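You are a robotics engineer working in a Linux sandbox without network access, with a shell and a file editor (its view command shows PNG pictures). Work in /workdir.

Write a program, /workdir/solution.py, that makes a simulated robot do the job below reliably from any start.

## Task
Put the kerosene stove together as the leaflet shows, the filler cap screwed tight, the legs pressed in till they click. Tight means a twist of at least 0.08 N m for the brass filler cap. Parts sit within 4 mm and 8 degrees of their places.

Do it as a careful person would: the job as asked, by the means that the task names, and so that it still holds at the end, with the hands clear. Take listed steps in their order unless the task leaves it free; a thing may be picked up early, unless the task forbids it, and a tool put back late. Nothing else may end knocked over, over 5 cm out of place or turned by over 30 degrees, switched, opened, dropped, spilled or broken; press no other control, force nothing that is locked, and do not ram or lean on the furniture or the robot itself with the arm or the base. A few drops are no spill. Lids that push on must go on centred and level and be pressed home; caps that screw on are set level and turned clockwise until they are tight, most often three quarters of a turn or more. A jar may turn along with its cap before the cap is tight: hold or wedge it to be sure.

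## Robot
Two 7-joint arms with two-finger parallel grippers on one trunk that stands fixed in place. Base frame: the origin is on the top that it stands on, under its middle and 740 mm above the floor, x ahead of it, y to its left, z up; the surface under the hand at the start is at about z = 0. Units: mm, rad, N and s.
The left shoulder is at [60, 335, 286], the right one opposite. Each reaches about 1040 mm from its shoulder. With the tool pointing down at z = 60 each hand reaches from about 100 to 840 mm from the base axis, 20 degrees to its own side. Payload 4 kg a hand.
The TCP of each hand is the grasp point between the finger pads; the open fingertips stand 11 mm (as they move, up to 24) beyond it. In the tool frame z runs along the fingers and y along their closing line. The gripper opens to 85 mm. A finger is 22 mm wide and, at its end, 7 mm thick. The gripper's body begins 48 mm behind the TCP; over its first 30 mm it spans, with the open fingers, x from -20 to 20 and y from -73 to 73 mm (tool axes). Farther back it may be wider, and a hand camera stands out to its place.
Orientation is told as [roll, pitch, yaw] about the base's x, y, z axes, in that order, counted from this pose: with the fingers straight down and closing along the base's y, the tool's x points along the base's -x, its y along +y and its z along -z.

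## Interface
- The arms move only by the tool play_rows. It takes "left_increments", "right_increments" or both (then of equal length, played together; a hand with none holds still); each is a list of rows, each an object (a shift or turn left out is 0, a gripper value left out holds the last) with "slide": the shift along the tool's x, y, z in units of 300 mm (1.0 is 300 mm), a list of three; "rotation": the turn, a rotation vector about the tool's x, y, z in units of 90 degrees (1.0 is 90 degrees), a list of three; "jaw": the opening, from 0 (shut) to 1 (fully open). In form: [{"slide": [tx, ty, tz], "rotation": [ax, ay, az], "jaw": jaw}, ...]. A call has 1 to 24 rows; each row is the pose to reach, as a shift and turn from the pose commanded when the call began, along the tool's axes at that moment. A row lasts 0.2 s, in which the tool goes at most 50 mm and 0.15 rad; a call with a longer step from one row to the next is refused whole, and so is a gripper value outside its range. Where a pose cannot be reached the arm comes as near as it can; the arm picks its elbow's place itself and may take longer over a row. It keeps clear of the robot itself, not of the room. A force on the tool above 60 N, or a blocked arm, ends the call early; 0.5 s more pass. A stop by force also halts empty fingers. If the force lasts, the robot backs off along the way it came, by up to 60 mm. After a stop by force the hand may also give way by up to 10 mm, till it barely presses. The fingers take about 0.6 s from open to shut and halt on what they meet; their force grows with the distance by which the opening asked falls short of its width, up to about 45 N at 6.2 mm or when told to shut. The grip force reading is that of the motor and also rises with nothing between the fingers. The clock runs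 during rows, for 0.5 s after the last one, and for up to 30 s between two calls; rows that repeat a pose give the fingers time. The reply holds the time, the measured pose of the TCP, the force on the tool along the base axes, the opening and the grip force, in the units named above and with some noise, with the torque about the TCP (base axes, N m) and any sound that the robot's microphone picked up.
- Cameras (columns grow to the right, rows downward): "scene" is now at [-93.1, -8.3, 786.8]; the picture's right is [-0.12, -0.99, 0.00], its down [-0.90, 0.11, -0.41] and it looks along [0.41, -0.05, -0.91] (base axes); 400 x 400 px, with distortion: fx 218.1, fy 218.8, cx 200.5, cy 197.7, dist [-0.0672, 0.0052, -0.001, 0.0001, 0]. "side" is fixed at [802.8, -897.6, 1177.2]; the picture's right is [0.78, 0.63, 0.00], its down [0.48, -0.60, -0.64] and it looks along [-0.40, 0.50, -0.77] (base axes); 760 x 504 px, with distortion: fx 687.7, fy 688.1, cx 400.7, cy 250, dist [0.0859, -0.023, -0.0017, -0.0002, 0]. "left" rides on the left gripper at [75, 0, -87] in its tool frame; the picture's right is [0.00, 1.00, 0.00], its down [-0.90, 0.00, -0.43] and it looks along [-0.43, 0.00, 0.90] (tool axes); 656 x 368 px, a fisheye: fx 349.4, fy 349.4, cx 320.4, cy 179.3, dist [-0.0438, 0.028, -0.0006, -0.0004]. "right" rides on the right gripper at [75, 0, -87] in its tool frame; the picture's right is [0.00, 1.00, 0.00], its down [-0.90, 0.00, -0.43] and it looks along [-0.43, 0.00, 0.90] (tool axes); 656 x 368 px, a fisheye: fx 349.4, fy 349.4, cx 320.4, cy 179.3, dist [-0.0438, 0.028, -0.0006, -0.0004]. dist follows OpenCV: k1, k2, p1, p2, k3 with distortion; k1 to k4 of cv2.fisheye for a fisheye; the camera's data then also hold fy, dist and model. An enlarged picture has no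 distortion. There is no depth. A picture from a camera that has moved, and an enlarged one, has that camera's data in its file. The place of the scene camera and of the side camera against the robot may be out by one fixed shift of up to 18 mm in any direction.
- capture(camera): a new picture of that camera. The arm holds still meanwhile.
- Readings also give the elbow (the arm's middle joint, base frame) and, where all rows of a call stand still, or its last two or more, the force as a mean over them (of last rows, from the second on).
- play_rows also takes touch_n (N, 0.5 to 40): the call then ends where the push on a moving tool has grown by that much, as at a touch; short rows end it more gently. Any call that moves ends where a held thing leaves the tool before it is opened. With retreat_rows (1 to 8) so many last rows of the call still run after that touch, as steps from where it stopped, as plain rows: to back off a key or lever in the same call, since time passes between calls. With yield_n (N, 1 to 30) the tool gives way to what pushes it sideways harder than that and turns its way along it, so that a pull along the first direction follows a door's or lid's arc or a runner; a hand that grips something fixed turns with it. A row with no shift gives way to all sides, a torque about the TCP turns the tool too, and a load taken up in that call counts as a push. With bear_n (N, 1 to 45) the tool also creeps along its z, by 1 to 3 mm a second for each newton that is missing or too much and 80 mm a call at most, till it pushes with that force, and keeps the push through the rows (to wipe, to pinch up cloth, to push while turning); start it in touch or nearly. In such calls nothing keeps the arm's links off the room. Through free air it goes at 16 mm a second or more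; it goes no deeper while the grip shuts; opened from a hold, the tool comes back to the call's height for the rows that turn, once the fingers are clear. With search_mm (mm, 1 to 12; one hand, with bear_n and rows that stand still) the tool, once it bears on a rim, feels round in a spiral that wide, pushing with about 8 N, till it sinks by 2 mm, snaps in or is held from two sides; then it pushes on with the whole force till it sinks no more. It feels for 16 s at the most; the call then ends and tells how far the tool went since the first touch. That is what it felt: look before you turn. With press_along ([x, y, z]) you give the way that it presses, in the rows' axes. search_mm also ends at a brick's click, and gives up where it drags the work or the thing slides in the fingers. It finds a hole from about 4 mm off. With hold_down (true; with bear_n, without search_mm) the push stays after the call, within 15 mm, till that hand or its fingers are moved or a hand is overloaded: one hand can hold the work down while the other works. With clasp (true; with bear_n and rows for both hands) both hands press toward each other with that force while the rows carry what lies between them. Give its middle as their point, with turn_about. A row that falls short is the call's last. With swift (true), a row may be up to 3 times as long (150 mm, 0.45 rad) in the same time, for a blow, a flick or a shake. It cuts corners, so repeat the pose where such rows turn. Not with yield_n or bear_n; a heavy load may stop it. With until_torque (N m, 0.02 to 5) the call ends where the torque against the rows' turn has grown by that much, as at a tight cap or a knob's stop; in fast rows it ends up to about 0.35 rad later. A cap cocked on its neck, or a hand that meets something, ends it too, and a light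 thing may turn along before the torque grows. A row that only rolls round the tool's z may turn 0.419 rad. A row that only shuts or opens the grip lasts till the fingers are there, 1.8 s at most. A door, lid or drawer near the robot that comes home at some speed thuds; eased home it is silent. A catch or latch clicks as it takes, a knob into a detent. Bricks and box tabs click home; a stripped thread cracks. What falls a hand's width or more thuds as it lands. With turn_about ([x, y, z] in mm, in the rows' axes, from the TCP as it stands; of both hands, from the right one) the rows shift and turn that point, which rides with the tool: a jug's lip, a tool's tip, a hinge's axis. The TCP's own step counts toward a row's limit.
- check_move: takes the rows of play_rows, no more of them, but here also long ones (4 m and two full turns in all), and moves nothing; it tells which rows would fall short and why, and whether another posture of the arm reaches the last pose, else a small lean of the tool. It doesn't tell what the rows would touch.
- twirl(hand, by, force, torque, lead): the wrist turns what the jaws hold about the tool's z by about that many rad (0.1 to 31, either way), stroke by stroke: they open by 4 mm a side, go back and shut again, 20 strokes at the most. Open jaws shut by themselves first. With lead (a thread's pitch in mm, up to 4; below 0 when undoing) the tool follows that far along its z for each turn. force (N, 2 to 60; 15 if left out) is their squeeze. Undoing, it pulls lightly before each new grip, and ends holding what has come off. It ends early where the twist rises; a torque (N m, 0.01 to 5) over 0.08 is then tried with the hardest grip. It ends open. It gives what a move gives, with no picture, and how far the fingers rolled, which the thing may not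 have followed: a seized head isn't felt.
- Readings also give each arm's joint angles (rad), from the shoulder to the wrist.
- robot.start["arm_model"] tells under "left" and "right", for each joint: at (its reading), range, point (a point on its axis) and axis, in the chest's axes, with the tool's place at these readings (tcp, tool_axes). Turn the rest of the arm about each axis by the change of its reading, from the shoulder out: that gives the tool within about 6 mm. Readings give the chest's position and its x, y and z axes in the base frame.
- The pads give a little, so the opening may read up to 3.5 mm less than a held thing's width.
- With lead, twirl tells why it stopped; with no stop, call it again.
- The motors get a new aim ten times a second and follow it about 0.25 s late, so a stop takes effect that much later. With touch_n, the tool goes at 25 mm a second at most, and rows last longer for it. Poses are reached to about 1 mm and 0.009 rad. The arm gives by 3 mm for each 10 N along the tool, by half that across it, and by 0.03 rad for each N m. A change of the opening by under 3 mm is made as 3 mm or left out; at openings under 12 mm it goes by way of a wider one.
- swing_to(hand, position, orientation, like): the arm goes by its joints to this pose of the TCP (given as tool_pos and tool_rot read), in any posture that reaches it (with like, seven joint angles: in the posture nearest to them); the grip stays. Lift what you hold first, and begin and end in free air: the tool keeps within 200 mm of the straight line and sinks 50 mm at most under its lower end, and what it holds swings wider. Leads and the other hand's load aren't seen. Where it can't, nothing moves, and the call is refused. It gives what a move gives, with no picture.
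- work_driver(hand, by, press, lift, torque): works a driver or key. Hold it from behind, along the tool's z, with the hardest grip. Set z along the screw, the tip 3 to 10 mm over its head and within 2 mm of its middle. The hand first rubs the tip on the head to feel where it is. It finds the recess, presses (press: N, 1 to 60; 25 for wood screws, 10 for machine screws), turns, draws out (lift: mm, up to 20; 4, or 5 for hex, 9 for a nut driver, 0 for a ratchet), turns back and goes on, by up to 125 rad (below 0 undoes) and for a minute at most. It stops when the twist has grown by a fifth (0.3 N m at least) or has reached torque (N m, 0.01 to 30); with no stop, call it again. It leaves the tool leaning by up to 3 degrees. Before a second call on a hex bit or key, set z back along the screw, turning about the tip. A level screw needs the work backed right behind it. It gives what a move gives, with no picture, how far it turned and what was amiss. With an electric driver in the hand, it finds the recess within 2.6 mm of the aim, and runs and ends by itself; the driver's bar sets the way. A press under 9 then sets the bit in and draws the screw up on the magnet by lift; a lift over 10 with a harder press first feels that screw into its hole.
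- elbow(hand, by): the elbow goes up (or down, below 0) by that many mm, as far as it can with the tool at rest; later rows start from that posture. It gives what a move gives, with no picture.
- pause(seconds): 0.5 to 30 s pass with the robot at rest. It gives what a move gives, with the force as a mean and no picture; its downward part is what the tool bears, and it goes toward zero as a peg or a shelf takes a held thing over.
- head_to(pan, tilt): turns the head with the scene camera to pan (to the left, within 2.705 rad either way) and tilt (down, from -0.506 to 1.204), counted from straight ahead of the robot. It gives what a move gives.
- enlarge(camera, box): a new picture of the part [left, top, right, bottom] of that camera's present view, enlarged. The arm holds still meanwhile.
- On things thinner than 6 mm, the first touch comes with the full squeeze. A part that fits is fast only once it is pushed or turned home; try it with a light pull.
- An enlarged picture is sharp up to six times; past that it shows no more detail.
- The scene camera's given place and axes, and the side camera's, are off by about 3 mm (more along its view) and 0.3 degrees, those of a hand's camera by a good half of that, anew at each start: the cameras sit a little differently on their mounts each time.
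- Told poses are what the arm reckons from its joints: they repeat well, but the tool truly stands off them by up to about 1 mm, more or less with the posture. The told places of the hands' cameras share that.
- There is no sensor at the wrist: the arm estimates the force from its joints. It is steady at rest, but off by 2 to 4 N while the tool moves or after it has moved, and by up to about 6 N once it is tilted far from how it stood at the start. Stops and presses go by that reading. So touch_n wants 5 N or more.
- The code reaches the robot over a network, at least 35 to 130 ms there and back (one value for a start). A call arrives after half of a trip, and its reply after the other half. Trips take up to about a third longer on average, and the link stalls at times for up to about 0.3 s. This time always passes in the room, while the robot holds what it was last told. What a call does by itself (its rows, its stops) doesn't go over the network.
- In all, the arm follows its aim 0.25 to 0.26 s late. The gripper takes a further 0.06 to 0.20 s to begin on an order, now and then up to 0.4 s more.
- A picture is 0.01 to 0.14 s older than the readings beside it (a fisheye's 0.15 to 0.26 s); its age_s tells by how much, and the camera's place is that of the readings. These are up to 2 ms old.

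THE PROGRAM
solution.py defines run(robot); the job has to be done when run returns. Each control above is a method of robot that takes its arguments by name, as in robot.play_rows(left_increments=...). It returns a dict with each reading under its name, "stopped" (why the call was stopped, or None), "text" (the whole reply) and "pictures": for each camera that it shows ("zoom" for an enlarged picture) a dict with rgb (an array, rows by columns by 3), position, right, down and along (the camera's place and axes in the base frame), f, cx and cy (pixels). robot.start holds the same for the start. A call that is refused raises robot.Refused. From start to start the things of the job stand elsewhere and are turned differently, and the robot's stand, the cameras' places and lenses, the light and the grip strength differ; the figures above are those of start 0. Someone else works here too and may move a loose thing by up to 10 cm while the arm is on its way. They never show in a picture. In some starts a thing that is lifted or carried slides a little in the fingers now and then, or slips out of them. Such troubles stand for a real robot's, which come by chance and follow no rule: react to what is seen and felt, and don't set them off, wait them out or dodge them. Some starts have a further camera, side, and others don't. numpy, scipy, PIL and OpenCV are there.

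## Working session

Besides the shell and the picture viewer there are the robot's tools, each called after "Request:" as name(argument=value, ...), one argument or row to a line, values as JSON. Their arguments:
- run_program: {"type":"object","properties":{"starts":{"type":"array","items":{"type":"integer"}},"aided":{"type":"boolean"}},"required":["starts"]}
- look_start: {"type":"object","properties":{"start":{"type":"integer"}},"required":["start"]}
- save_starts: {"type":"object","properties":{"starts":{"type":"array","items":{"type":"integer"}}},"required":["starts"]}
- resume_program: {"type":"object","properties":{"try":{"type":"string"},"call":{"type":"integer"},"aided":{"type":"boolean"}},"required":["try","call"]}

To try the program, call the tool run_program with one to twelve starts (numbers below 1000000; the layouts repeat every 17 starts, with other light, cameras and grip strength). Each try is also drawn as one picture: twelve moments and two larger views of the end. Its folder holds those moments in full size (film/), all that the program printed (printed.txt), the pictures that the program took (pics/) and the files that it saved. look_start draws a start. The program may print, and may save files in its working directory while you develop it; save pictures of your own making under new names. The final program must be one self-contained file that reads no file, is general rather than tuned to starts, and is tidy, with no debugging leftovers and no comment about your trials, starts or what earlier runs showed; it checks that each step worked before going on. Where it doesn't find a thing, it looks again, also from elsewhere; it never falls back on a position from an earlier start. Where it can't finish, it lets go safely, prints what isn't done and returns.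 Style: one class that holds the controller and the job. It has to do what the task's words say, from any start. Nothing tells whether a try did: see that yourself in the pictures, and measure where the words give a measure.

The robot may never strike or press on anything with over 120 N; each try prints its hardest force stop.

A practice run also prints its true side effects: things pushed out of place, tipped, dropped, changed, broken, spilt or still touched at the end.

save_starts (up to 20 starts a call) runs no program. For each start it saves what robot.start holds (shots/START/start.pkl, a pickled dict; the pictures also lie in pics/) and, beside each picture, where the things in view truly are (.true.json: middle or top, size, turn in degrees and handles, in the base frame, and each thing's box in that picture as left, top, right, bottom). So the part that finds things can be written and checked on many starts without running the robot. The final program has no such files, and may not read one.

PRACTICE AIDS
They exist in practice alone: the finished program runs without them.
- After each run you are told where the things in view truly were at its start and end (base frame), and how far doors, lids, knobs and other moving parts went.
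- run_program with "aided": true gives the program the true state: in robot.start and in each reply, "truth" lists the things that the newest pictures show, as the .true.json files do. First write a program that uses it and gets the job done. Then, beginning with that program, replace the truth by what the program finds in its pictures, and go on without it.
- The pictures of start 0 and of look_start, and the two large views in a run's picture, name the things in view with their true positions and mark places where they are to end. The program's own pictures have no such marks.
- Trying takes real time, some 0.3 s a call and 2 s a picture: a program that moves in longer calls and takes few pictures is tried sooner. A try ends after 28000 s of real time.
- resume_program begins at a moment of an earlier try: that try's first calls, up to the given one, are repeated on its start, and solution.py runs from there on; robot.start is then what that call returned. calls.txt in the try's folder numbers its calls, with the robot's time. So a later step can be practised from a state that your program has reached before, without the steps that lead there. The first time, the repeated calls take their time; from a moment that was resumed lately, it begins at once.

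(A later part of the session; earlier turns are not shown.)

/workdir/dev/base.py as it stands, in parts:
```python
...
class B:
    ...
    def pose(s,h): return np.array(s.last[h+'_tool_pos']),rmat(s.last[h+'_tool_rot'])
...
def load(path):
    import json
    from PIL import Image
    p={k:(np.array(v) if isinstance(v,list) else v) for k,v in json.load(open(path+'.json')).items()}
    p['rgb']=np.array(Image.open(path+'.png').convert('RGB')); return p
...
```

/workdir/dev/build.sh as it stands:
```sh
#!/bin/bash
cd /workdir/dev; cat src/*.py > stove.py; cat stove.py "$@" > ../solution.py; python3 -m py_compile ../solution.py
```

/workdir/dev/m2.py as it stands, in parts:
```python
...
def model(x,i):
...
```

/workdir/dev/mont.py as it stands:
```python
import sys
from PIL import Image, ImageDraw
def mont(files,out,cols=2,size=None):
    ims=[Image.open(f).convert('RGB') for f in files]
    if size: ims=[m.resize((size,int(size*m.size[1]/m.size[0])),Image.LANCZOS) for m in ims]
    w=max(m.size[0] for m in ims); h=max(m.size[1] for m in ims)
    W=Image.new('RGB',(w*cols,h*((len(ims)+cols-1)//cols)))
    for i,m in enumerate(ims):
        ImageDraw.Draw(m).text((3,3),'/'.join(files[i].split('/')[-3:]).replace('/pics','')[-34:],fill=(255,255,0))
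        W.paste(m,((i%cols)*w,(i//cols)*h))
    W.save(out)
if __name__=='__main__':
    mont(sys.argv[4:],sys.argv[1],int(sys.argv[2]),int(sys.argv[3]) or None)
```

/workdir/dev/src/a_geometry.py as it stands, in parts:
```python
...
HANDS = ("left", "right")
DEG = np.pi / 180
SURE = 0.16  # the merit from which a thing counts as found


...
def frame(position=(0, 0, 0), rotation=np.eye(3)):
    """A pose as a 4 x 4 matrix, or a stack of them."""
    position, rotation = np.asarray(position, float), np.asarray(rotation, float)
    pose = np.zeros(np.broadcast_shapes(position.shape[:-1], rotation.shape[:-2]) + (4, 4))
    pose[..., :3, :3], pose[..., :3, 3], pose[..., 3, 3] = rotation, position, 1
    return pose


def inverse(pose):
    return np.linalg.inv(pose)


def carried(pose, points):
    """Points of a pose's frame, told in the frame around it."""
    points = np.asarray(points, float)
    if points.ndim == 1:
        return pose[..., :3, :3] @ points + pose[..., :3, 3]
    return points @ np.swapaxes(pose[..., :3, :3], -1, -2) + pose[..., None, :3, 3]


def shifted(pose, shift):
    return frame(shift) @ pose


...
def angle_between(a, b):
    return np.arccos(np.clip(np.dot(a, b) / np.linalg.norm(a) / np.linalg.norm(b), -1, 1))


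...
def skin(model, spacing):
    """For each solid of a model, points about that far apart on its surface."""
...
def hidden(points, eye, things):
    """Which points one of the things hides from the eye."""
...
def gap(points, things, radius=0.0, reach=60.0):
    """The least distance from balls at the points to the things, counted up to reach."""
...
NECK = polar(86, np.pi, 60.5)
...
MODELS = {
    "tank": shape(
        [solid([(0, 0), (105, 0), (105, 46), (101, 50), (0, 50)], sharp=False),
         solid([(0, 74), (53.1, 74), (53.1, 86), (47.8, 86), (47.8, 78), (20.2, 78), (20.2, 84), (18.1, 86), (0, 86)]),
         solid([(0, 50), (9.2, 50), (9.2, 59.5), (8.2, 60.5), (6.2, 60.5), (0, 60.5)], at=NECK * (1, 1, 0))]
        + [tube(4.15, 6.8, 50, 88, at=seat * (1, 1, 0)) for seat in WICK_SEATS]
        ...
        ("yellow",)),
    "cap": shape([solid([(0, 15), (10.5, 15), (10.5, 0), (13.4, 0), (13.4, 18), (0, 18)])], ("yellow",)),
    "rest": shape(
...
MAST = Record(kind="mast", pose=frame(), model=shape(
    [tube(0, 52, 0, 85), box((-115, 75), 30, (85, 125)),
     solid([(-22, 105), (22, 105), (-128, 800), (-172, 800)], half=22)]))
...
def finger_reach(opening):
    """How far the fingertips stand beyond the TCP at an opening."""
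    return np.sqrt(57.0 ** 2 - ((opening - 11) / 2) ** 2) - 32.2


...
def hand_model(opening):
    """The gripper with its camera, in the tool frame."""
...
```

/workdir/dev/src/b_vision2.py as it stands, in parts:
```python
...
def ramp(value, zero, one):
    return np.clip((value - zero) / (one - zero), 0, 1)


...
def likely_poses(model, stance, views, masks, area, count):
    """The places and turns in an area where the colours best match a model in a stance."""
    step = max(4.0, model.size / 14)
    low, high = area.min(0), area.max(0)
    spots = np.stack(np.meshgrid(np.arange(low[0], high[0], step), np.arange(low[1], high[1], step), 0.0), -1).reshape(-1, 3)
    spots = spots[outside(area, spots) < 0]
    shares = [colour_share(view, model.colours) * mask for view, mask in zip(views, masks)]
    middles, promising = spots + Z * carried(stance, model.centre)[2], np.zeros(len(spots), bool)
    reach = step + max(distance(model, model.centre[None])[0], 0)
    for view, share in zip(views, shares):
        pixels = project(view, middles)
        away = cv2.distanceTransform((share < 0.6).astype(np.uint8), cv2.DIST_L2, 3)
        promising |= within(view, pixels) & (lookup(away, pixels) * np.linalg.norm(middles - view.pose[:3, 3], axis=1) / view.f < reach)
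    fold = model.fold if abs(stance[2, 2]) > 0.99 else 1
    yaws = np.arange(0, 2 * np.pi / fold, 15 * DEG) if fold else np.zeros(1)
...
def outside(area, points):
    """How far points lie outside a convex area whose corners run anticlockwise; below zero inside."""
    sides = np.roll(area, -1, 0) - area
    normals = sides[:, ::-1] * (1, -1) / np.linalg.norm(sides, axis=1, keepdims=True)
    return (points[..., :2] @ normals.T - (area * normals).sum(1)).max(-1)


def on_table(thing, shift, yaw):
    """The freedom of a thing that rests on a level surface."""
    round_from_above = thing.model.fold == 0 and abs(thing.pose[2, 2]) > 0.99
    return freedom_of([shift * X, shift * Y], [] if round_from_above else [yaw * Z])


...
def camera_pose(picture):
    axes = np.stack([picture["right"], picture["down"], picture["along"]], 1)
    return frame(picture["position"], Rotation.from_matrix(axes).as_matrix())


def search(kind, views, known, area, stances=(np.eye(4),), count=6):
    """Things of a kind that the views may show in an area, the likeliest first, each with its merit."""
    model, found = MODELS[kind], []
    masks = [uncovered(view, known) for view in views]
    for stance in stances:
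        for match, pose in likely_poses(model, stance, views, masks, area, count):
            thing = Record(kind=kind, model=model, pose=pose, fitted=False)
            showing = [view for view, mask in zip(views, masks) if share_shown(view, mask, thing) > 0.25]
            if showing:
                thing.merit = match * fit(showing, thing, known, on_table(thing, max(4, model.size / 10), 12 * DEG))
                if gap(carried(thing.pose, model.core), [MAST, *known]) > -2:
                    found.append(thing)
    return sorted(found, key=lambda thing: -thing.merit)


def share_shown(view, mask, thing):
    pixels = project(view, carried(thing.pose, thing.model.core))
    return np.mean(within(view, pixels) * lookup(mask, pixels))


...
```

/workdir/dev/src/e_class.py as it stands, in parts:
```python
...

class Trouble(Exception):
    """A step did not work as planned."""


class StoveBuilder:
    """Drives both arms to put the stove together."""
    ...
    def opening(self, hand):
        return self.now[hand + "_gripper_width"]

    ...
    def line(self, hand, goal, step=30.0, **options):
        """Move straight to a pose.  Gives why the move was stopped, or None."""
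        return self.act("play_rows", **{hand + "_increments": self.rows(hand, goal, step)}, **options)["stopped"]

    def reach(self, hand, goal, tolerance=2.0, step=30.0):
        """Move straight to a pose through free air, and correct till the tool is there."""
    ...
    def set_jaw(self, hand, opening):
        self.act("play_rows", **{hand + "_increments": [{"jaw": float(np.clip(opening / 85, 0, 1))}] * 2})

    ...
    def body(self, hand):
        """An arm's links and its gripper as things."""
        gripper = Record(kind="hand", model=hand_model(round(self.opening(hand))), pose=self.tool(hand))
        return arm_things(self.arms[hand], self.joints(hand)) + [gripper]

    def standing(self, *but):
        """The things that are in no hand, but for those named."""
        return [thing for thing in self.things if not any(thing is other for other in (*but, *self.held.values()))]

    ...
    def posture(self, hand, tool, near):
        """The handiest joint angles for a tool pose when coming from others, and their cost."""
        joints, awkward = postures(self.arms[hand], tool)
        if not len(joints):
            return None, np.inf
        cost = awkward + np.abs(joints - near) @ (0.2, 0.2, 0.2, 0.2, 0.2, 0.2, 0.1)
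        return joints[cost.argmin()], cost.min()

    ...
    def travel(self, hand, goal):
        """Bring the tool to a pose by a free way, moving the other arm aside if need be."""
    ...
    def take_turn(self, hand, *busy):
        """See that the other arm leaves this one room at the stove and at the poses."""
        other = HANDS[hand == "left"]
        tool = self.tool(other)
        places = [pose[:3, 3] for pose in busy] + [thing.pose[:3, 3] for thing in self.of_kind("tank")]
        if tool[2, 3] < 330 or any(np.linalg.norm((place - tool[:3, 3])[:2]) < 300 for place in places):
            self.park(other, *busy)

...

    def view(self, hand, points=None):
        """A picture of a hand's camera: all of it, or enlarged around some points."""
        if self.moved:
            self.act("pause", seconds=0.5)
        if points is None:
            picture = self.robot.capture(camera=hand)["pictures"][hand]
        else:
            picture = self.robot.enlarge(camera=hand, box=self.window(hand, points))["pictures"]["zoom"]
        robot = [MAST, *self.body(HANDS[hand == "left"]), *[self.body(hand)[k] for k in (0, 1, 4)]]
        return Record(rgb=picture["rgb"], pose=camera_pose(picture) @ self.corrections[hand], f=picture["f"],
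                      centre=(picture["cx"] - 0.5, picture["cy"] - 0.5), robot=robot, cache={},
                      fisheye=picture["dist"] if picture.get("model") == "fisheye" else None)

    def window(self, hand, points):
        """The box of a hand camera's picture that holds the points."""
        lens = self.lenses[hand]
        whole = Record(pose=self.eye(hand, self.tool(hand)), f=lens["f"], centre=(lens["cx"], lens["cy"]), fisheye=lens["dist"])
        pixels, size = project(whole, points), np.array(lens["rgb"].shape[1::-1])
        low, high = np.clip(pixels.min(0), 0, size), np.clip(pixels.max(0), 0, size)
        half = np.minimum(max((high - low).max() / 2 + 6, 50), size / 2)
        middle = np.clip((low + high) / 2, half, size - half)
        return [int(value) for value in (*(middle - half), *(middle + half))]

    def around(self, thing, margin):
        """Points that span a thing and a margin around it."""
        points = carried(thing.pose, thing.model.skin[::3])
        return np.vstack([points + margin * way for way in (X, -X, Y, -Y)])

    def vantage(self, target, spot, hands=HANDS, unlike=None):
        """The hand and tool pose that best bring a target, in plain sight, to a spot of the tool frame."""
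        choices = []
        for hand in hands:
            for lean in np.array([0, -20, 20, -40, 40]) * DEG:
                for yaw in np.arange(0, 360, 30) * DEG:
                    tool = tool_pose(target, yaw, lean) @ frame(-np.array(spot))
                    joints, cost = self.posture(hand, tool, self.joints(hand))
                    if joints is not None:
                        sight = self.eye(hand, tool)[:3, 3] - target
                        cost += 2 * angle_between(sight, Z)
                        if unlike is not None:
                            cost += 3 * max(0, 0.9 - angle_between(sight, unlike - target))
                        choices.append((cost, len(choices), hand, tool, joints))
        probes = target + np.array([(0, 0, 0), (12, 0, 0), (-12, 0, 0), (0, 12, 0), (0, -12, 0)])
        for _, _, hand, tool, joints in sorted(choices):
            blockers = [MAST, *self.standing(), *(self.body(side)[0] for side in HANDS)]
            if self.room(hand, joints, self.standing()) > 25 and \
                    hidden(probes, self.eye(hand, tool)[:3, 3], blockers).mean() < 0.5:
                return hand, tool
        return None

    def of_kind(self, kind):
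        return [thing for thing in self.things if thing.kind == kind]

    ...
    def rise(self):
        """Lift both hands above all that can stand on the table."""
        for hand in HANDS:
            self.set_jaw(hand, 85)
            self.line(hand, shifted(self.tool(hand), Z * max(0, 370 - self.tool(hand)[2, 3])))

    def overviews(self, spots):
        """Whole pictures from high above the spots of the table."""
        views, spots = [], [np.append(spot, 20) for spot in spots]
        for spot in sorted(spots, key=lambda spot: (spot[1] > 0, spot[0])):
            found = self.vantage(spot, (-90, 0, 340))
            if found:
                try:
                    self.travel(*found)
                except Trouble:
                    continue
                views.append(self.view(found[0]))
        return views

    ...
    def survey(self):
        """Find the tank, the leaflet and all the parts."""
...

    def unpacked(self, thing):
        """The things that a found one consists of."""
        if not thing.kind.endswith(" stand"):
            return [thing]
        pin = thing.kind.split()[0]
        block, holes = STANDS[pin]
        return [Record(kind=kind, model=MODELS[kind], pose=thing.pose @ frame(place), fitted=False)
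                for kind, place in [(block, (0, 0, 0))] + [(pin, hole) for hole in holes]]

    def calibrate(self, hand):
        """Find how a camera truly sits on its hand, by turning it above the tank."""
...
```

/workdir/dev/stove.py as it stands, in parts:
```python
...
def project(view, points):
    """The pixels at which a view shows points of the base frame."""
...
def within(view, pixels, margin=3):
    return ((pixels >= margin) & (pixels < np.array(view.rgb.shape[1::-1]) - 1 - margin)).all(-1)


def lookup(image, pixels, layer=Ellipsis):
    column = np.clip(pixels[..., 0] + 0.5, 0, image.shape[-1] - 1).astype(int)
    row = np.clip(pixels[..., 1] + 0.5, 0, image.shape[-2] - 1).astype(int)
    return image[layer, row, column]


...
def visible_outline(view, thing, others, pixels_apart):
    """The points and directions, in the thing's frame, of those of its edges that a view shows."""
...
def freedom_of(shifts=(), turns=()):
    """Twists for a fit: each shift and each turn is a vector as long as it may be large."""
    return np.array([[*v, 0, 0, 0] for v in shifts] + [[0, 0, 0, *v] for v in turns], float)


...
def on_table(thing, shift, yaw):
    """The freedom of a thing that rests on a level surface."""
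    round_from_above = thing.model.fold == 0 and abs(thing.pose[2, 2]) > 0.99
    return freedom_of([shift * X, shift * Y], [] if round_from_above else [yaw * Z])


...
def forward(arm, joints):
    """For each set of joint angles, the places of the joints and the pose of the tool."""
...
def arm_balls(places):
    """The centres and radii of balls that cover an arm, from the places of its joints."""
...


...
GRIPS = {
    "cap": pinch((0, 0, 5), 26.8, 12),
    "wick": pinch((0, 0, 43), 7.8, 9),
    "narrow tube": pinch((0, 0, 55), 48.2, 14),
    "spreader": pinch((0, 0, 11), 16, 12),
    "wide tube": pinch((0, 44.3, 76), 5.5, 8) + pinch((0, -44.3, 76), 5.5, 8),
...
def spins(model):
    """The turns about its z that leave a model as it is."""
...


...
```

```bash
cd /workdir/dev; python3 - <<'E'
import re
p='src/e_class.py'; s=open(p).read()
s=s.replace('''class Trouble(Exception):
    """A step did not work as planned."""


''','').replace('Trouble','RuntimeError')
open(p,'w').write(s)
E
cat > src/f_parts.py <<'E'

    # ------------------------------------------------------------ choosing a grip

    def holds(self, hand, part, pose, grip, near):
        """The ways to hold a part at a pose by a grip that are in reach and touch nothing, the handiest first."""
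        others, choices = self.standing(part), []
        fingers = hand_model(round(grip.width + grip.spare)).skin
        for spin in spins(part.model):
            tool = pose @ spin @ grip.tool
            joints, cost = self.posture(hand, tool, near)
            if joints is None or self.posture(hand, shifted(tool, 110 * Z), joints)[0] is None:
                continue
            points, (balls, radii) = carried(tool, fingers), arm_balls(forward(self.arms[hand], joints)[0])
            fixed = [MAST, *(self.body(side)[0] for side in HANDS)]
            free = min(gap(points, others, reach=12), gap(points, fixed) - 8, points[:, 2].min() + 8,
                       gap(balls[:, 6:], [MAST, *others], radii[6:]) - 10)
            if free > 1 and points[:, 2].min() > 0.5:
                eye = self.eye(hand, tool)[:3, 3]
                foot = carried(pose, part.model.skin[part.model.skin[:, 2] < 1][::3])
                cost += (12 - free) / 4 + 4 * hidden(foot + 10 * Z, eye, others).mean()
                choices.append(Record(cost=cost, tool=tool, joints=joints))
        return sorted(choices, key=lambda choice: choice.cost)

    def plan(self, part, seat):
        """The hand, the grip and the tool poses with which to take a part and to put it on a seat."""
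        best = None
        for grip in sorted(GRIPS[part.kind], key=lambda grip: grip.lean):
            if best and best.cost < 8 * grip.lean + 2:
                break
            for hand in HANDS:
                for take in self.holds(hand, part, part.pose, grip, self.joints(hand))[:1]:
                    for put in self.holds(hand, part, seat, grip, take.joints)[:1]:
                        cost = take.cost + put.cost + 8 * grip.lean
                        if best is None or cost < best.cost:
                            best = Record(cost=cost, hand=hand, grip=grip, take=take.tool, put=put.tool)
        return best

    # ------------------------------------------------------------ taking and putting

    def sight(self, hand, thing, shift):
        """Look at a thing that stands within so many mm of where it is known, and note its place."""
        view, seen = self.view(hand, self.around(thing, shift + 4)), Record(model=thing.model, pose=thing.pose)
        if fit([view], seen, self.standing(thing), on_table(thing, shift, shift * DEG)) < 0.3:
            raise RuntimeError(f"the {thing.kind} is not where it was")
        thing.pose = seen.pose

    def pick(self, part, plan):
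        hand, grip = plan.hand, plan.grip
        hold = inverse(part.pose) @ plan.take
        top, tips = carried(part.pose, part.model.skin)[:, 2].max(), carried(plan.take, (0, 0, finger_reach(grip.width)))[2]
        self.take_turn(hand, plan.take, plan.put)
        self.set_jaw(hand, grip.width + grip.spare)
        self.travel(hand, shifted(plan.take, Z * (max(top + 40, 110) - tips)))
        self.sight(hand, part, 10)
        self.reach(hand, shifted(part.pose @ hold, Z * (top + 10 - tips)), 1.0)
        self.sight(hand, part, 2.5)
        self.reach(hand, shifted(part.pose @ hold, Z * (top + 5 - tips)), 0.5)
        if self.line(hand, part.pose @ hold, 4.0, touch_n=9):
            raise RuntimeError(f"the fingers ran into something at the {part.kind}")
        self.reach(hand, part.pose @ hold, 0.4)
        self.set_jaw(hand, 0)
        part.in_hand, self.held[hand] = inverse(self.tool(hand)) @ part.pose, part
        part.in_hand[1, 3] = inverse(grip.tool)[1, 3]
        self.line(hand, shifted(self.tool(hand), 45 * Z), 10.0)
        if abs(self.opening(hand) - grip.width + 1.5) > 3.5:
            raise RuntimeError(f"the {part.kind} is not in the hand")

    def aim(self, hand, base, seat, height, shift):
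        """Hold the part in the hand that high over its seat on a base, by the look of both."""
        part = self.held[hand]
        foot = carried(part.pose, part.model.skin[part.model.skin[:, 2] < 20])
        mouth = carried(base.pose @ seat, part.model.skin[part.model.skin[:, 2] < 1])
        points = np.vstack([foot, mouth])
        view = self.view(hand, np.vstack([points + 14 * way for way in (X, -X, Y, -Y)]))
        axes = self.tool(hand)[:3, :3].T
        seen = Record(model=part.model, pose=part.pose)
        if fit([view], seen, self.standing(), freedom_of([1.5 * axes[0], 0.7 * axes[1]], [0.01 * axes[0], 0.01 * axes[1]])) > 0.25:
            part.in_hand, part.pose = inverse(self.tool(hand)) @ seen.pose, seen.pose
        seen = Record(model=base.model, pose=base.pose)
        if fit([view], seen, [*self.standing(base), part], freedom_of([shift * X, shift * Y])) < 0.25:
            raise RuntimeError(f"the {base.kind} is not where it was")
        target = seen.pose @ seat
        self.reach(hand, shifted(target, Z * height) @ inverse(part.in_hand), 0.25)
        return target

    def bring(self, part, plan, base, seat, depth):
        hand = plan.hand
        seat = inverse(base.pose) @ plan.put @ inverse(plan.grip.tool)
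        spin = inverse(plan.grip.tool) @ inverse(part.in_hand)
        part.in_hand = part.in_hand @ frame(rotation=np.round(np.eye(3)))
        best = min(spins(part.model), key=lambda s: np.abs(part.in_hand @ s - inverse(plan.grip.tool))[:3, :3].sum())
        part.in_hand = part.in_hand @ best
        self.travel(hand, shifted(base.pose @ seat, Z * (depth + 14)) @ inverse(part.in_hand))
        self.aim(hand, base, seat, depth + 8, 4)
        target = self.aim(hand, base, seat, depth + 3, 1.5)
        return target
E
cat > t_dbg.py <<'E'


import pickle, time, traceback, base64, zlib
np.set_printoptions(precision=2,suppress=True,linewidth=200)
LOG=open('log.txt','w')
def log(*a): print(*a,file=LOG,flush=True)
def P(T): return '%s %s'%(T[:3,3].round(2),(Rotation.from_matrix(T[:3,:3]).as_rotvec()/DEG).round(2))
KIND={id(m):k for k,m in MODELS.items()}
_search=search; QUIET=[0]
def search(kind,*a,**k):
    QUIET[0]+=1; r=_search(kind,*a,**k); QUIET[0]-=1
    log('search',kind,[(round(float(t.merit),2),carried(t.pose,t.model.centre).round().tolist()) for t in r[:3]]); return r
_fit=fit
def fit(views,thing,others,freedom):
    a=thing.pose; s=_fit(views,thing,others,freedom)
    if not QUIET[0]:
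        c=thing.model.centre*(1,1,0)
        log('  fit',KIND.get(id(thing.model)),[v.n for v in views],'s=%.2f'%s,'at',carried(thing.pose,c),'moved',carried(thing.pose,c)-carried(a,c),(Rotation.from_matrix(thing.pose[:3,:3]@a[:3,:3].T).as_rotvec()/DEG).round(2))
        for v in views:
            if not hasattr(v,'shown'): v.shown=v.rgb.copy()
            pts,_=visible_outline(v,thing,others,7)
            for u in project(v,carried(thing.pose,pts)): cv2.circle(v.shown,(int(round(u[0])),int(round(u[1]))),1,(255,0,0) if 'green' in thing.model.colours else (0,255,255),-1)
            cv2.imwrite('o%03d.jpg'%v.n,v.shown[...,::-1])
    return s
class Dbg(StoveBuilder):
    n=0; calls=0
    def act(self,control,**a):
        r=super().act(control,**a); self.calls+=1
        h=a.get('hand') or next((h for h in HANDS if h+'_increments' in a),None) or (control=='pause' and next((h for h in HANDS if self.held[h]),None))
        if h:
            extra=[l for l in r['text'].split('\n') if not l.startswith(('clock','left_','right_','chest','head','left joints','right joints','truth'))]
            log('  #%d %.1f %s %s'%(self.calls,r['clock'],control[:5],h[0]),r[h+'_tool_pos'],r[h+'_tool_rot'],'F',r[h+'_ft_force'],'w',r[h+'_gripper_width'],{k:v for k,v in a.items() if k not in('hand','position','orientation','like','seconds',h+'_increments')} or '',r[h+'_joint angles'] if control=='swing_to' else '',' | '.join(extra))
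        return r
    def view(self,hand,points=None):
        v=super().view(hand,points); self.n+=1; self.calls+=1; v.n=self.n
        slim=lambda ts:[(t.kind,t.pose) for t in ts]
        d={k:x for k,x in vars(v).items() if k not in('cache','robot','rgb')}
        d.update(hand=hand,now={k:x for k,x in self.now.items() if k not in('pictures','text')},things=slim(self.things),png=cv2.imencode('.png',v.rgb)[1],table=self.table)
        pickle.dump(d,open('v%03d.pkl'%self.n,'wb')); log('  view',self.n,hand,'zoom %.1f'%(v.f/349.4))
        return v
    def checkpoint(self,name):
        class Pk(pickle.Pickler):
            def persistent_id(s,o): return KIND.get(id(o))
        d={k:x for k,x in vars(self).items() if k not in('robot','now')}
        d['lenses']={h:{**l,'rgb':np.zeros((368,656,0),np.uint8)} for h,l in self.lenses.items()}
        with open('ck%04d.pkl'%self.calls,'wb') as f: Pk(f).dump(d)
        log('CHECKPOINT',self.calls,name)
def builder(robot):
    if 'STATE' not in globals(): return Dbg(robot)
    import io
    class Un(pickle.Unpickler):
        def persistent_load(s,k): return MODELS[k]
    b=Dbg.__new__(Dbg); vars(b).update(Un(io.BytesIO(zlib.decompress(base64.b64decode(STATE)))).load()); b.robot=robot; b.now=robot.start
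    return b
E
cat > state.sh <<'E'
#!/bin/bash
# state.sh run call -> t_state.py
python3 -c "
import base64,zlib,sys,glob
f=glob.glob('/workdir/runs/$1*/ck%04d.pkl'%$2)[0]
open('/workdir/dev/t_state.py','w').write('\nSTATE=%r\n'%base64.b64encode(zlib.compress(open(f,'rb').read())))"
E
chmod +x state.sh
cat > t_a.py <<'E'
def run(robot):
    b=builder(robot)
    try:
        b.rise(); b.survey()
        for h in HANDS: b.calibrate(h)
        b.checkpoint('calibrated')
        part=b.of_kind('cap')[0]; seat=frame(NECK-(0,0,6))
        t=time.process_time(); plan=b.plan(part,b.tank.pose@seat); log('plan',plan.hand,plan.cost,plan.grip.lean,P(plan.take),P(plan.put),time.process_time()-t)
        b.pick(part,plan); h=plan.hand
        target=b.bring(part,plan,b.tank,seat,6)
        b.checkpoint('cap hovering')
        b.line(h,shifted(target,-4*Z)@inverse(part.in_hand),1.0,touch_n=7); b.act('pause',seconds=0.5); log('cap at',P(part.pose))
        b.view(h,b.around(part,15))
        b.checkpoint('cap on')
    except Exception: log(traceback.format_exc())
E
./build.sh t_dbg.py t_a.py
```

```text
(no output)
```

Request:
run_program(
  starts=[0],
)

```text
start 0: the program ran to its end; ended at 289 s after 113 calls; force stops 0; side effects: none; picture: runs/009_start0/film.png
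truly, at the start (base frame, mm): stiff wick middle [148.0, 173.0, 33.0], turned -91.0 degrees; stiff wick middle [188.0, 172.0, 33.0], turned -91.0 degrees; stiff wick middle [188.0, 132.0, 33.0], turned -91.0 degrees; stiff wick middle [187.0, 92.0, 33.0], turned -91.0 degrees; narrow flame tube middle [399.0, 149.0, 40.0], turned -95.0 degrees; brass flame spreader middle [428.0, 350.0, 13.0], turned 141.0 degrees; wide flame tube middle [505.0, 225.0, 44.0], turned 105.0 degrees; stove top ring middle [374.0, -316.0, 8.0], turned -90.0 degrees; iron pot rest middle [271.0, -462.0, 15.0], turned -62.0 degrees; iron pot rest middle [159.0, -487.0, 15.0], turned 105.0 degrees; iron pot rest middle [250.0, -524.0, 15.0], turned -170.0 degrees; brass filler cap middle [275.0, 365.0, 9.0], turned -80.0 degrees; stove leg middle [148.0, -157.0, 74.0], turned -117.0 degrees; stove leg middle [128.0, -197.0, 74.0], turned -117.0 degrees; stove leg middle [107.0, -238.0, 74.0], turned -117.0 degrees; leaflet middle [618.0, -320.0, 133.0], turned -87.0 degrees
truly, at the end (base frame, mm): stiff wick middle [148.0, 173.0, 33.0], turned -91.0 degrees; stiff wick middle [188.0, 172.0, 33.0], turned -91.0 degrees; stiff wick middle [148.0, 133.0, 33.0], turned -91.0 degrees; stiff wick middle [188.0, 132.0, 33.0], turned -91.0 degrees; stiff wick middle [147.0, 93.0, 33.0], turned -91.0 degrees; stiff wick middle [187.0, 92.0, 33.0], turned -91.0 degrees; narrow flame tube middle [399.0, 149.0, 40.0], turned -95.0 degrees; brass flame spreader middle [428.0, 350.0, 13.0], turned 141.0 degrees; wide flame tube middle [505.0, 225.0, 44.0], turned 105.0 degrees; stove top ring middle [374.0, -316.0, 8.0], turned -90.0 degrees; iron pot rest middle [271.0, -462.0, 15.0], turned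 -62.0 degrees; iron pot rest middle [159.0, -487.0, 15.0], turned 105.0 degrees; iron pot rest middle [250.0, -524.0, 15.0], turned -170.0 degrees; brass filler cap middle [275.0, 365.0, 9.0], turned -80.0 degrees; stove leg middle [148.0, -157.0, 74.0], turned -117.0 degrees; stove leg middle [128.0, -197.0, 74.0], turned -117.0 degrees
```

```bash
cd /workdir/runs/009_start0; sed -n '/CHECKPOINT/,$p' log.txt | cut -c1-260; ls
```

```text
CHECKPOINT 107 calibrated
plan right 4.136309041915656 0.2617993877991494 [276.15 364.49  29.96] [-159.83   66.2    21.04] [209.01 -41.12  84.87] [175.08  22.92 -23.36] 1.0569147900000075
  #108 281.1 swing l [242.0, 572.2, 391.9] [-0.005, -0.007, -0.396] F [-0.1, -1.0, 0.1] w 85.2  [-0.843, -0.026, 0.093, 1.613, -0.005, 1.559, -1.81] 
  #109 283.5 swing l [59.7, 595.1, 390.8] [0.0, 0.0, 0.785] F [0.1, -0.7, 1.1] w 85.2  [-1.471, -0.12, 0.089, 1.702, 0.01, 1.56, -2.367] 
  #110 284.9 play_ r [356.8, -41.8, 270.6] [0.281, -0.215, 2.201] F [0.6, 3.0, 2.9] w 39.1   
  #111 287.8 swing r [275.8, 365.1, 132.9] [-0.002, -0.256, 2.353] F [0.0, 2.2, 2.2] w 39.1  [1.169, 1.133, 0.005, 0.541, -0.246, 1.374, -1.92] 
  view 27 right zoom 6.1
  fit cap [27] s=0.28 at [274.31 363.21   0.  ] moved [ 1.32 -4.43  0.  ] [0. 0. 0.]
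Traceback (most recent call last):
  File "solution.py", line 1215, in run
    b.pick(part,plan); h=plan.hand
    ~~~~~~^^^^^^^^^^^
  File "solution.py", line 1110, in pick
    self.sight(hand, part, 10)
    ~~~~~~~~~~^^^^^^^^^^^^^^^^
  File "solution.py", line 1100, in sight
    raise RuntimeError(f"the {thing.kind} is not where it was")
RuntimeError: the cap is not where it was

calls.txt
ck0107.pkl
film
film.png
log.txt
o021.jpg
o022.jpg
o023.jpg
o024.jpg
o025.jpg
o026.jpg
o027.jpg
pics
printed.txt
solution.py
v001.pkl
v002.pkl
v003.pkl
v004.pkl
v005.pkl
v006.pkl
v007.pkl
v008.pkl
v009.pkl
v010.pkl
v011.pkl
v012.pkl
v013.pkl
v014.pkl
v015.pkl
v016.pkl
v017.pkl
v018.pkl
v019.pkl
v020.pkl
v021.pkl
v022.pkl
v023.pkl
v024.pkl
v025.pkl
v026.pkl
v027.pkl
```

```bash
cd /workdir/runs/009_start0; grep -v '^  #' log.txt | cut -c1-200 | head -90;  python3 /workdir/dev/mont.py /workdir/pics/m.png 2 600 o027.jpg o026.jpg
```

```text
  view 1 left zoom 1.0
  view 2 right zoom 1.0
  view 3 right zoom 1.0
  view 4 left zoom 1.0
search tank [(0.24, [292.0, -41.0, 44.0]), (0.19, [292.0, -41.0, 44.0]), (0.18, [292.0, -41.0, 44.0])]
search leaflet [(0.31, [620.0, -318.0, 132.0]), (0.29, [620.0, -318.0, 132.0]), (0.21, [620.0, -318.0, 132.0])]
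search ring [(0.34, [375.0, -314.0, 8.0]), (0.25, [375.0, -314.0, 8.0]), (0.25, [375.0, -313.0, 8.0])]
search wick stand [(0.16, [170.0, 132.0, 31.0]), (0.15, [170.0, 132.0, 31.0]), (0.08, [150.0, 153.0, 31.0])]
search leg stand [(0.22, [129.0, -197.0, 71.0]), (0.09, [110.0, -238.0, 71.0]), (0.04, [488.0, 199.0, 71.0])]
search wide tube [(0.24, [502.0, 227.0, 44.0]), (0.03, [-76.0, -613.0, 44.0]), (0.02, [456.0, 186.0, 44.0])]
search narrow tube [(0.31, [398.0, 153.0, 40.0]), (0.1, [518.0, 248.0, 40.0]), (0.05, [528.0, 224.0, 40.0])]
search spreader [(0.14, [278.0, 363.0, 12.0]), (0.07, [433.0, 368.0, 12.0]), (0.07, [183.0, 178.0, 12.0])]
search cap [(0.48, [277.0, 363.0, 9.0]), (0.12, [482.0, -666.0, 9.0]), (0.07, [170.0, 178.0, 9.0])]
search rest [(0.47, [160.0, -486.0, 15.0]), (0.42, [272.0, -462.0, 15.0]), (0.37, [251.0, -523.0, 15.0])]
search rest [(0.42, [272.0, -462.0, 15.0]), (0.37, [251.0, -523.0, 15.0]), (0.36, [272.0, -462.0, 15.0])]
search rest [(0.37, [251.0, -523.0, 15.0]), (0.3, [251.0, -524.0, 15.0]), (0.24, [250.0, -520.0, 15.0])]
  view 5 right zoom 1.0
  view 6 left zoom 1.0
  view 7 left zoom 1.0
  view 8 left zoom 1.0
search tank [(0.25, [292.0, -41.0, 44.0]), (0.23, [292.0, -41.0, 44.0]), (0.18, [292.0, -41.0, 44.0])]
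search leaflet [(0.31, [620.0, -318.0, 132.0]), (0.22, [620.0, -318.0, 132.0]), (0.14, [629.0, -478.0, 133.0])]
search ring [(0.31, [375.0, -314.0, 8.0]), (0.31, [375.0, -314.0, 8.0]), (0.25, [374.0, -313.0, 8.0])]
search wick stand [(0.17, [170.0, 132.0, 31.0]), (0.08, [170.0, 135.0, 31.0]), (0.08, [150.0, 153.0, 31.0])]
search leg stand [(0.22, [129.0, -196.0, 71.0]), (0.07, [110.0, -236.0, 71.0]), (0.05, [470.0, 210.0, 71.0])]
search wide tube [(0.25, [502.0, 227.0, 44.0]), (0.02, [451.0, 197.0, 44.0]), (0.01, [-66.0, 534.0, 44.0])]
search narrow tube [(0.31, [398.0, 153.0, 40.0]), (0.1, [518.0, 248.0, 40.0]), (0.05, [528.0, 224.0, 40.0])]
search spreader [(0.15, [277.0, 363.0, 12.0]), (0.1, [420.0, 336.0, 12.0]), (0.1, [430.0, 369.0, 12.0])]
search cap [(0.46, [277.0, 363.0, 9.0]), (0.14, [426.0, 340.0, 9.0]), (0.14, [431.0, 341.0, 9.0])]
search rest [(0.32, [160.0, -487.0, 15.0]), (0.3, [272.0, -461.0, 15.0]), (0.28, [251.0, -525.0, 15.0])]
search rest [(0.3, [272.0, -461.0, 15.0]), (0.28, [251.0, -525.0, 15.0]), (0.26, [251.0, -524.0, 15.0])]
search rest [(0.28, [251.0, -525.0, 15.0]), (0.26, [251.0, -524.0, 15.0]), (0.16, [249.0, -523.0, 15.0])]
  view 9 right zoom 1.0
  view 10 right zoom 1.0
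  view 11 right zoom 1.0
  view 12 right zoom 1.0
  view 13 right zoom 1.0
  view 14 right zoom 1.0
  view 15 right zoom 1.0
  view 16 left zoom 1.0
  view 17 right zoom 1.0
  view 18 left zoom 1.0
  view 19 right zoom 1.0
  view 20 left zoom 1.0
search tank [(0.27, [292.0, -41.0, 44.0]), (0.25, [292.0, -41.0, 44.0]), (0.24, [292.0, -41.0, 44.0])]
search leaflet [(0.25, [620.0, -319.0, 133.0]), (0.21, [620.0, -319.0, 132.0]), (0.16, [620.0, -319.0, 132.0])]
search ring [(0.33, [375.0, -315.0, 8.0]), (0.33, [375.0, -314.0, 8.0]), (0.26, [375.0, -314.0, 8.0])]
search wick stand [(0.19, [165.0, 136.0, 31.0]), (0.09, [166.0, 135.0, 31.0]), (0.09, [145.0, 156.0, 31.0])]
search leg stand [(0.23, [129.0, -196.0, 71.0]), (0.07, [109.0, -237.0, 71.0]), (0.03, [489.0, 258.0, 71.0])]
search wide tube [(0.27, [503.0, 227.0, 44.0])]
search narrow tube [(0.33, [397.0, 152.0, 40.0]), (0.06, [529.0, 222.0, 40.0]), (0.06, [509.0, 249.0, 40.0])]
search spreader [(0.38, [425.0, 353.0, 12.0]), (0.09, [273.0, 369.0, 12.0]), (0.05, [430.0, 370.0, 12.0])]
search cap [(0.35, [273.0, 368.0, 9.0]), (0.14, [273.0, 368.0, 9.0]), (0.11, [273.0, 368.0, 9.0])]
search rest [(0.37, [160.0, -487.0, 15.0]), (0.35, [271.0, -461.0, 15.0]), (0.34, [251.0, -525.0, 15.0])]
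search rest [(0.35, [271.0, -461.0, 15.0]), (0.34, [251.0, -525.0, 15.0]), (0.3, [251.0, -525.0, 15.0])]
search rest [(0.34, [251.0, -525.0, 15.0]), (0.3, [251.0, -525.0, 15.0]), (0.21, [249.0, -526.0, 15.0])]
  view 21 left zoom 2.6
  view 22 left zoom 2.6
  view 23 left zoom 2.6
  fit tank [21] s=0.72 at [294.38 -41.67  -0.81] moved [ 2.14 -0.63 -0.81] [ 0.    0.   -0.48]
  fit tank [21] s=0.50 at [294.36 -41.69  -1.19] moved [ 2.12 -0.65 -1.19] [ 0.    0.   -0.45]
  fit tank [21] s=0.66 at [294.38 -41.68  -0.88] moved [ 2.13 -0.64 -0.88] [ 0.    0.   -0.48]
  fit tank [21] s=0.50 at [294.36 -41.69  -1.16] moved [ 2.12 -0.64 -1.16] [ 0.    0.   -0.43]
  fit tank [21] s=0.65 at [294.38 -41.68  -0.89] moved [ 2.14 -0.63 -0.89] [ 0.    0.   -0.48]
  fit tank [21] s=0.50 at [294.36 -41.7   -1.16] moved [ 2.12 -0.65 -1.16] [ 0.    0.   -0.46]
  fit tank [21] s=0.72 at [294.38 -41.67  -0.81] moved [0. 0. 0.] [ 0.  0. -0.]
  fit tank [22] s=0.66 at [289.8  -39.89   0.58] moved [-4.58  1.78  1.4 ] [ 0.    0.   -0.03]
  fit tank [23] s=0.66 at [289.55 -44.93   0.3 ] moved [-4.83 -3.26  1.11] [0.   0.   0.06]
  view 24 right zoom 2.6
  view 25 right zoom 2.6
  view 26 right zoom 2.6
  fit tank [24] s=0.71 at [290.25 -43.93   1.3 ] moved [-0.98 -1.7   1.23] [ 0.   -0.    0.09]
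  fit tank [24] s=0.49 at [290.25 -43.92   0.9 ] moved [-0.98 -1.69  0.83] [-0.   -0.    0.04]
  fit tank [24] s=0.64 at [290.27 -43.93   1.18] moved [-0.97 -1.7   1.11] [-0.  -0.   0.1]
  fit tank [24] s=0.49 at [290.26 -43.93   0.93] moved [-0.97 -1.69  0.86] [ 0.   -0.   -0.02]
  fit tank [24] s=0.65 at [290.27 -43.93   1.22] moved [-0.97 -1.69  1.15] [-0.   -0.    0.09]
  fit tank [24] s=0.49 at [290.26 -43.93   0.93] moved [-0.97 -1.69  0.86] [ 0.    0.   -0.03]
  fit tank [24] s=0.71 at [290.25 -43.93   1.31] moved [-0. -0.  0.] [-0. -0. -0.]
  fit tank [25] s=0.67 at [289.85 -41.07   1.29] moved [-0.4   2.87 -0.01] [ 0.  -0.  -0.1]
  fit tank [26] s=0.69 at [292.08 -41.83   0.51] moved [ 1.82  2.1  -0.79] [ 0.   -0.    0.02]
CHECKPOINT 107 calibrated
plan right 4.136309041915656 0.2617993877991494 [276.15 364.49  29.96] [-159.83   66.2    21.04] [209.01 -41.12  84.87] [175.08  22.92 -23.36] 1.0569147900000075
  view 27 right zoom 6.1
  fit cap [27] s=0.28 at [274.31 363.21   0.  ] moved [ 1.32 -4.43  0.  ] [0. 0. 0.]
Traceback (most recent call last):
  File "solution.py", line 1215, in run
    b.pick(part,plan); h=plan.hand
    ~~~~~~^^^^^^^^^^^
  File "solution.py", line 1110, in pick
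    self.sight(hand, part, 10)
```

View /workdir/pics/m.png

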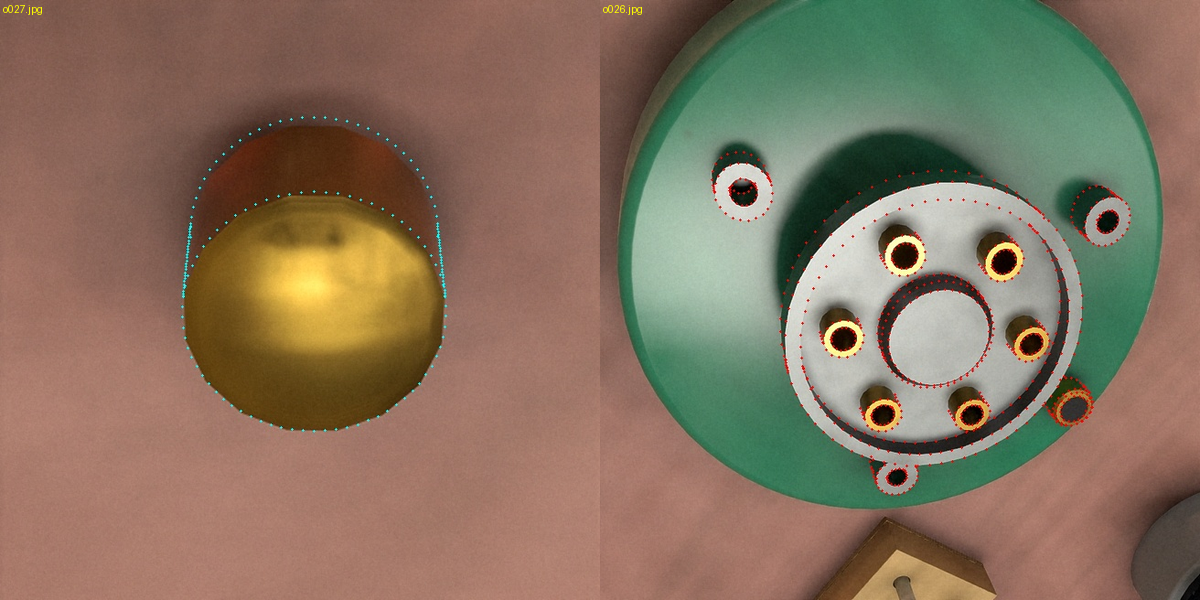

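```bash
cd /workdir/dev; python3 - <<'E'
p='src/e_class.py'; s=open(p).read()
a=s.index('    def view(self, hand, points=None):'); b=s.index('    def window(')
s=s[:a]+'''    def view(self, hand, points=None):
        """A picture of a hand's camera: all of it, or enlarged around some points."""
        if self.moved:
            self.act("pause", seconds=0.5)
        if points is None:
            picture, scale = self.robot.capture(camera=hand)["pictures"][hand], 1.0
        else:
            picture = self.robot.enlarge(camera=hand, box=self.window(hand, points))["pictures"]["zoom"]
            scale = min(1.0, np.linalg.norm(points.mean(0) - picture["position"]) / picture["f"] / FINEST)
        robot = [MAST, *self.body(HANDS[hand == "left"]), *[self.body(hand)[k] for k in (0, 1, 4)]]
        return Record(rgb=cv2.resize(picture["rgb"], None, fx=scale, fy=scale, interpolation=cv2.INTER_AREA),
                      pose=camera_pose(picture) @ self.corrections[hand], f=picture["f"] * scale,
                      centre=(picture["cx"] * scale - 0.5, picture["cy"] * scale - 0.5), robot=robot, cache={},
                      fisheye=picture["dist"] if picture.get("model") == "fisheye" else None)

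'''+s[b:]
s=s.replace('''                        cost += 2 * angle_between(sight, Z)
''','''                        cost += 2 * angle_between(sight, Z) + np.linalg.norm(target - self.arms[hand].points[1]) / 150
''')
a=s.index('    def overviews('); b=s.index('    def unpacked(')
s=s[:a]+'''    def find(self, wanted, near=None):
        """Look over the table, from a place outward, till things of the wanted kinds are found.

        Gives the kinds that are still missing.
        """
        spots, views, missing = grid(self.table, 50) + 15 * Z, [], list(wanted)
        interest = np.ones(len(spots)) if near is None else 0.02 + np.exp(-((spots - near) ** 2).sum(1) / 120 ** 2)
        closeness = np.exp(-((spots[:, None] - spots) ** 2).sum(2) / (200 if near is None else 90) ** 2)
        for _ in range(20):
            unseen = interest * np.prod([1 - 0.9 * clarity(view, spots, self.things) for view in views], axis=0)
            best = (closeness @ unseen).argmax()
            interest = interest * (1 - 0.6 * closeness[best])
            found = self.vantage(spots[best], (-90, 0, 345))
            if not found or not self.attempt(self.travel, *found):
                continue
            views.append(self.view(found[0]))
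            for kind in list(missing):
                thing = self.spot(found[0], kind, views)
                if thing:
                    self.things += self.unpacked(thing)
                    missing.remove(kind)
            if not missing:
                break
        return missing

    def spot(self, hand, kind, views):
        """A thing of a kind that the last view shows and that an enlarged picture bears out."""
        if kind == "leaflet":
            return next((thing for thing in search(kind, views, self.things, self.table)[:1]
                         if thing.merit > SURE and thing.shown > 0.8), None)
        for guess in search(kind, views[-1:], self.things, self.table)[:2]:
            if guess.merit > SURE / 3 and guess.shown > 0.6:
                closer = self.view(hand, self.around(guess, 25))
                area = square(carried(guess.pose, guess.model.centre), guess.model.size * 0.7 + 15)
                for thing in search(kind, [closer], self.things, area)[:1]:
                    if thing.merit > SURE and thing.shown > 0.6:
                        return thing
        return None

    def attempt(self, step, *arguments):
        """Whether a step works."""
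        try:
            step(*arguments)
        except RuntimeError as trouble:
            print(trouble)
            return False
        return True

    def survey(self):
        """Find the tank, the leaflet and all the parts."""
        missing = self.find(["tank", "leaflet", "ring", "leg stand", "wick stand", "wide tube", "narrow tube",
                             "spreader", "cap", "rest", "rest", "rest"])
        if {"tank", "leaflet"} & set(missing):
            raise RuntimeError("these could not be found: " + ", ".join(missing))
        self.floor, self.tank = 0.0, self.of_kind("tank")[0]

'''+s[b:]
open(p,'w').write(s)

p='src/a_geometry.py'; s=open(p).read()
s=s.replace('''SURE = 0.16  # the merit from which a thing counts as found
''','''SURE = 0.2  # the merit from which a thing counts as found
FINEST = 0.22  # mm to a pixel; the models are no truer than that
''')
s=s.replace("(10.5, 0), (13.4, 0), (13.4, 18), (0, 18)","(10.5, 0), (13.25, 0), (13.25, 18), (0, 18)")
open(p,'w').write(s)

p='src/b_vision2.py'; s=open(p).read()
s=s.replace('''    low, high = area.min(0), area.max(0)
    spots = np.stack(np.meshgrid(np.arange(low[0], high[0], step), np.arange(low[1], high[1], step), 0.0), -1).reshape(-1, 3)
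    spots = spots[outside(area, spots) < 0]
''','''    spots = grid(area, step)
''')
s=s.replace('''def on_table(thing''','''def grid(area, step):
    """Points that far apart all over an area of the table."""
    (left, front), (right, back) = area.min(0), area.max(0)
    spots = np.stack(np.meshgrid(np.arange(left, right, step), np.arange(front, back, step), 0.0), -1).reshape(-1, 3)
    return spots[outside(area, spots) < 0]


def square(middle, half):
    return middle[:2] + half * np.array([(-1, -1), (1, -1), (1, 1), (-1, 1)])


def clarity(view, points, things):
    """How well a view shows each of the points, from 0 to 1."""
    eye = view.pose[:3, 3]
    shown = within(view, project(view, points), 15)
    shown[shown] = ~hidden(points[shown], eye, [*view.robot, *things])
    covered = np.array([gap(point, things, reach=1) < 0 for point in points])
    return np.maximum(shown * ramp(np.linalg.norm(points - eye, axis=1), 800, 550), covered)


def on_table(thing''')
s=s.replace("stances=(np.eye(4),), count=6):","stances=(np.eye(4),), count=4):")
s=s.replace('''            showing = [view for view, mask in zip(views, masks) if share_shown(view, mask, thing) > 0.25]
            if showing:
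''','''            shown = np.array([core_shown(view, mask, thing) for view, mask in zip(views, masks)])
            showing, thing.shown = [view for view, row in zip(views, shown) if row.mean() > 0.25], shown.any(0).mean()
            if thing.shown > 0.5 and showing:
''')
s=s.replace('''def share_shown(view, mask, thing):
    pixels = project(view, carried(thing.pose, thing.model.core))
    return np.mean(within(view, pixels) * lookup(mask, pixels))''','''def core_shown(view, mask, thing):
    pixels = project(view, carried(thing.pose, thing.model.core))
    return within(view, pixels) * lookup(mask, pixels)''')
open(p,'w').write(s)
p='t_dbg.py'; s=open(p).read()
s=s.replace("log('search',kind,[(round(float(t.merit),2),carried(t.pose,t.model.centre).round().tolist()) for t in r[:3]]); return r","""
    if r and r[0].merit>0.05: log('search',kind,'ZOOM' if a[0][0].fisheye is None else '',[(round(float(t.merit),2),round(float(t.shown),2),carried(t.pose,t.model.centre).round().tolist()) for t in r[:3]])
    return r""")
open(p,'w').write(s)
E
./build.sh t_dbg.py t_a.py
```

```text
(no output)
```

Request:
run_program(
  starts=[0],
)

```text
start 0: the program ran to its end; ended at 141 s after 88 calls; force stops 0; side effects: ker filler is still touched; picture: runs/010_start0/film.png
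truly, at the start (base frame, mm): stiff wick middle [148.0, 173.0, 33.0], turned -91.0 degrees; stiff wick middle [188.0, 172.0, 33.0], turned -91.0 degrees; stiff wick middle [188.0, 132.0, 33.0], turned -91.0 degrees; stiff wick middle [187.0, 92.0, 33.0], turned -91.0 degrees; narrow flame tube middle [399.0, 149.0, 40.0], turned -95.0 degrees; brass flame spreader middle [428.0, 350.0, 13.0], turned 141.0 degrees; wide flame tube middle [505.0, 225.0, 44.0], turned 105.0 degrees; stove top ring middle [374.0, -316.0, 8.0], turned -90.0 degrees; iron pot rest middle [271.0, -462.0, 15.0], turned -62.0 degrees; iron pot rest middle [159.0, -487.0, 15.0], turned 105.0 degrees; iron pot rest middle [250.0, -524.0, 15.0], turned -170.0 degrees; brass filler cap middle [275.0, 365.0, 9.0], turned -80.0 degrees; stove leg middle [148.0, -157.0, 74.0], turned -117.0 degrees; stove leg middle [128.0, -197.0, 74.0], turned -117.0 degrees; stove leg middle [107.0, -238.0, 74.0], turned -117.0 degrees; leaflet middle [618.0, -320.0, 133.0], turned -87.0 degrees
truly, at the end (base frame, mm): stiff wick middle [148.0, 173.0, 33.0], turned -91.0 degrees; stiff wick middle [188.0, 172.0, 33.0], turned -91.0 degrees; stiff wick middle [148.0, 133.0, 33.0], turned -91.0 degrees; stiff wick middle [188.0, 132.0, 33.0], turned -91.0 degrees; stiff wick middle [147.0, 93.0, 33.0], turned -91.0 degrees; stiff wick middle [187.0, 92.0, 33.0], turned -91.0 degrees; narrow flame tube middle [399.0, 149.0, 40.0], turned -95.0 degrees; brass flame spreader middle [428.0, 350.0, 13.0], turned 141.0 degrees; wide flame tube middle [505.0, 225.0, 44.0], turned 105.0 degrees; stove top ring middle [374.0, -316.0, 8.0], turned -90.0 degrees; iron pot rest middle [271.0, -462.0, 15.0], turned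 -62.0 degrees; iron pot rest middle [159.0, -487.0, 15.0], turned 105.0 degrees; iron pot rest middle [250.0, -524.0, 15.0], turned -170.0 degrees; brass filler cap middle [206.0, -42.0, 65.0], turned 40.0 degrees; stove leg middle [148.0, -157.0, 74.0], turned -117.0 degrees; stove leg middle [128.0, -197.0, 74.0], turned -117.0 degrees
```

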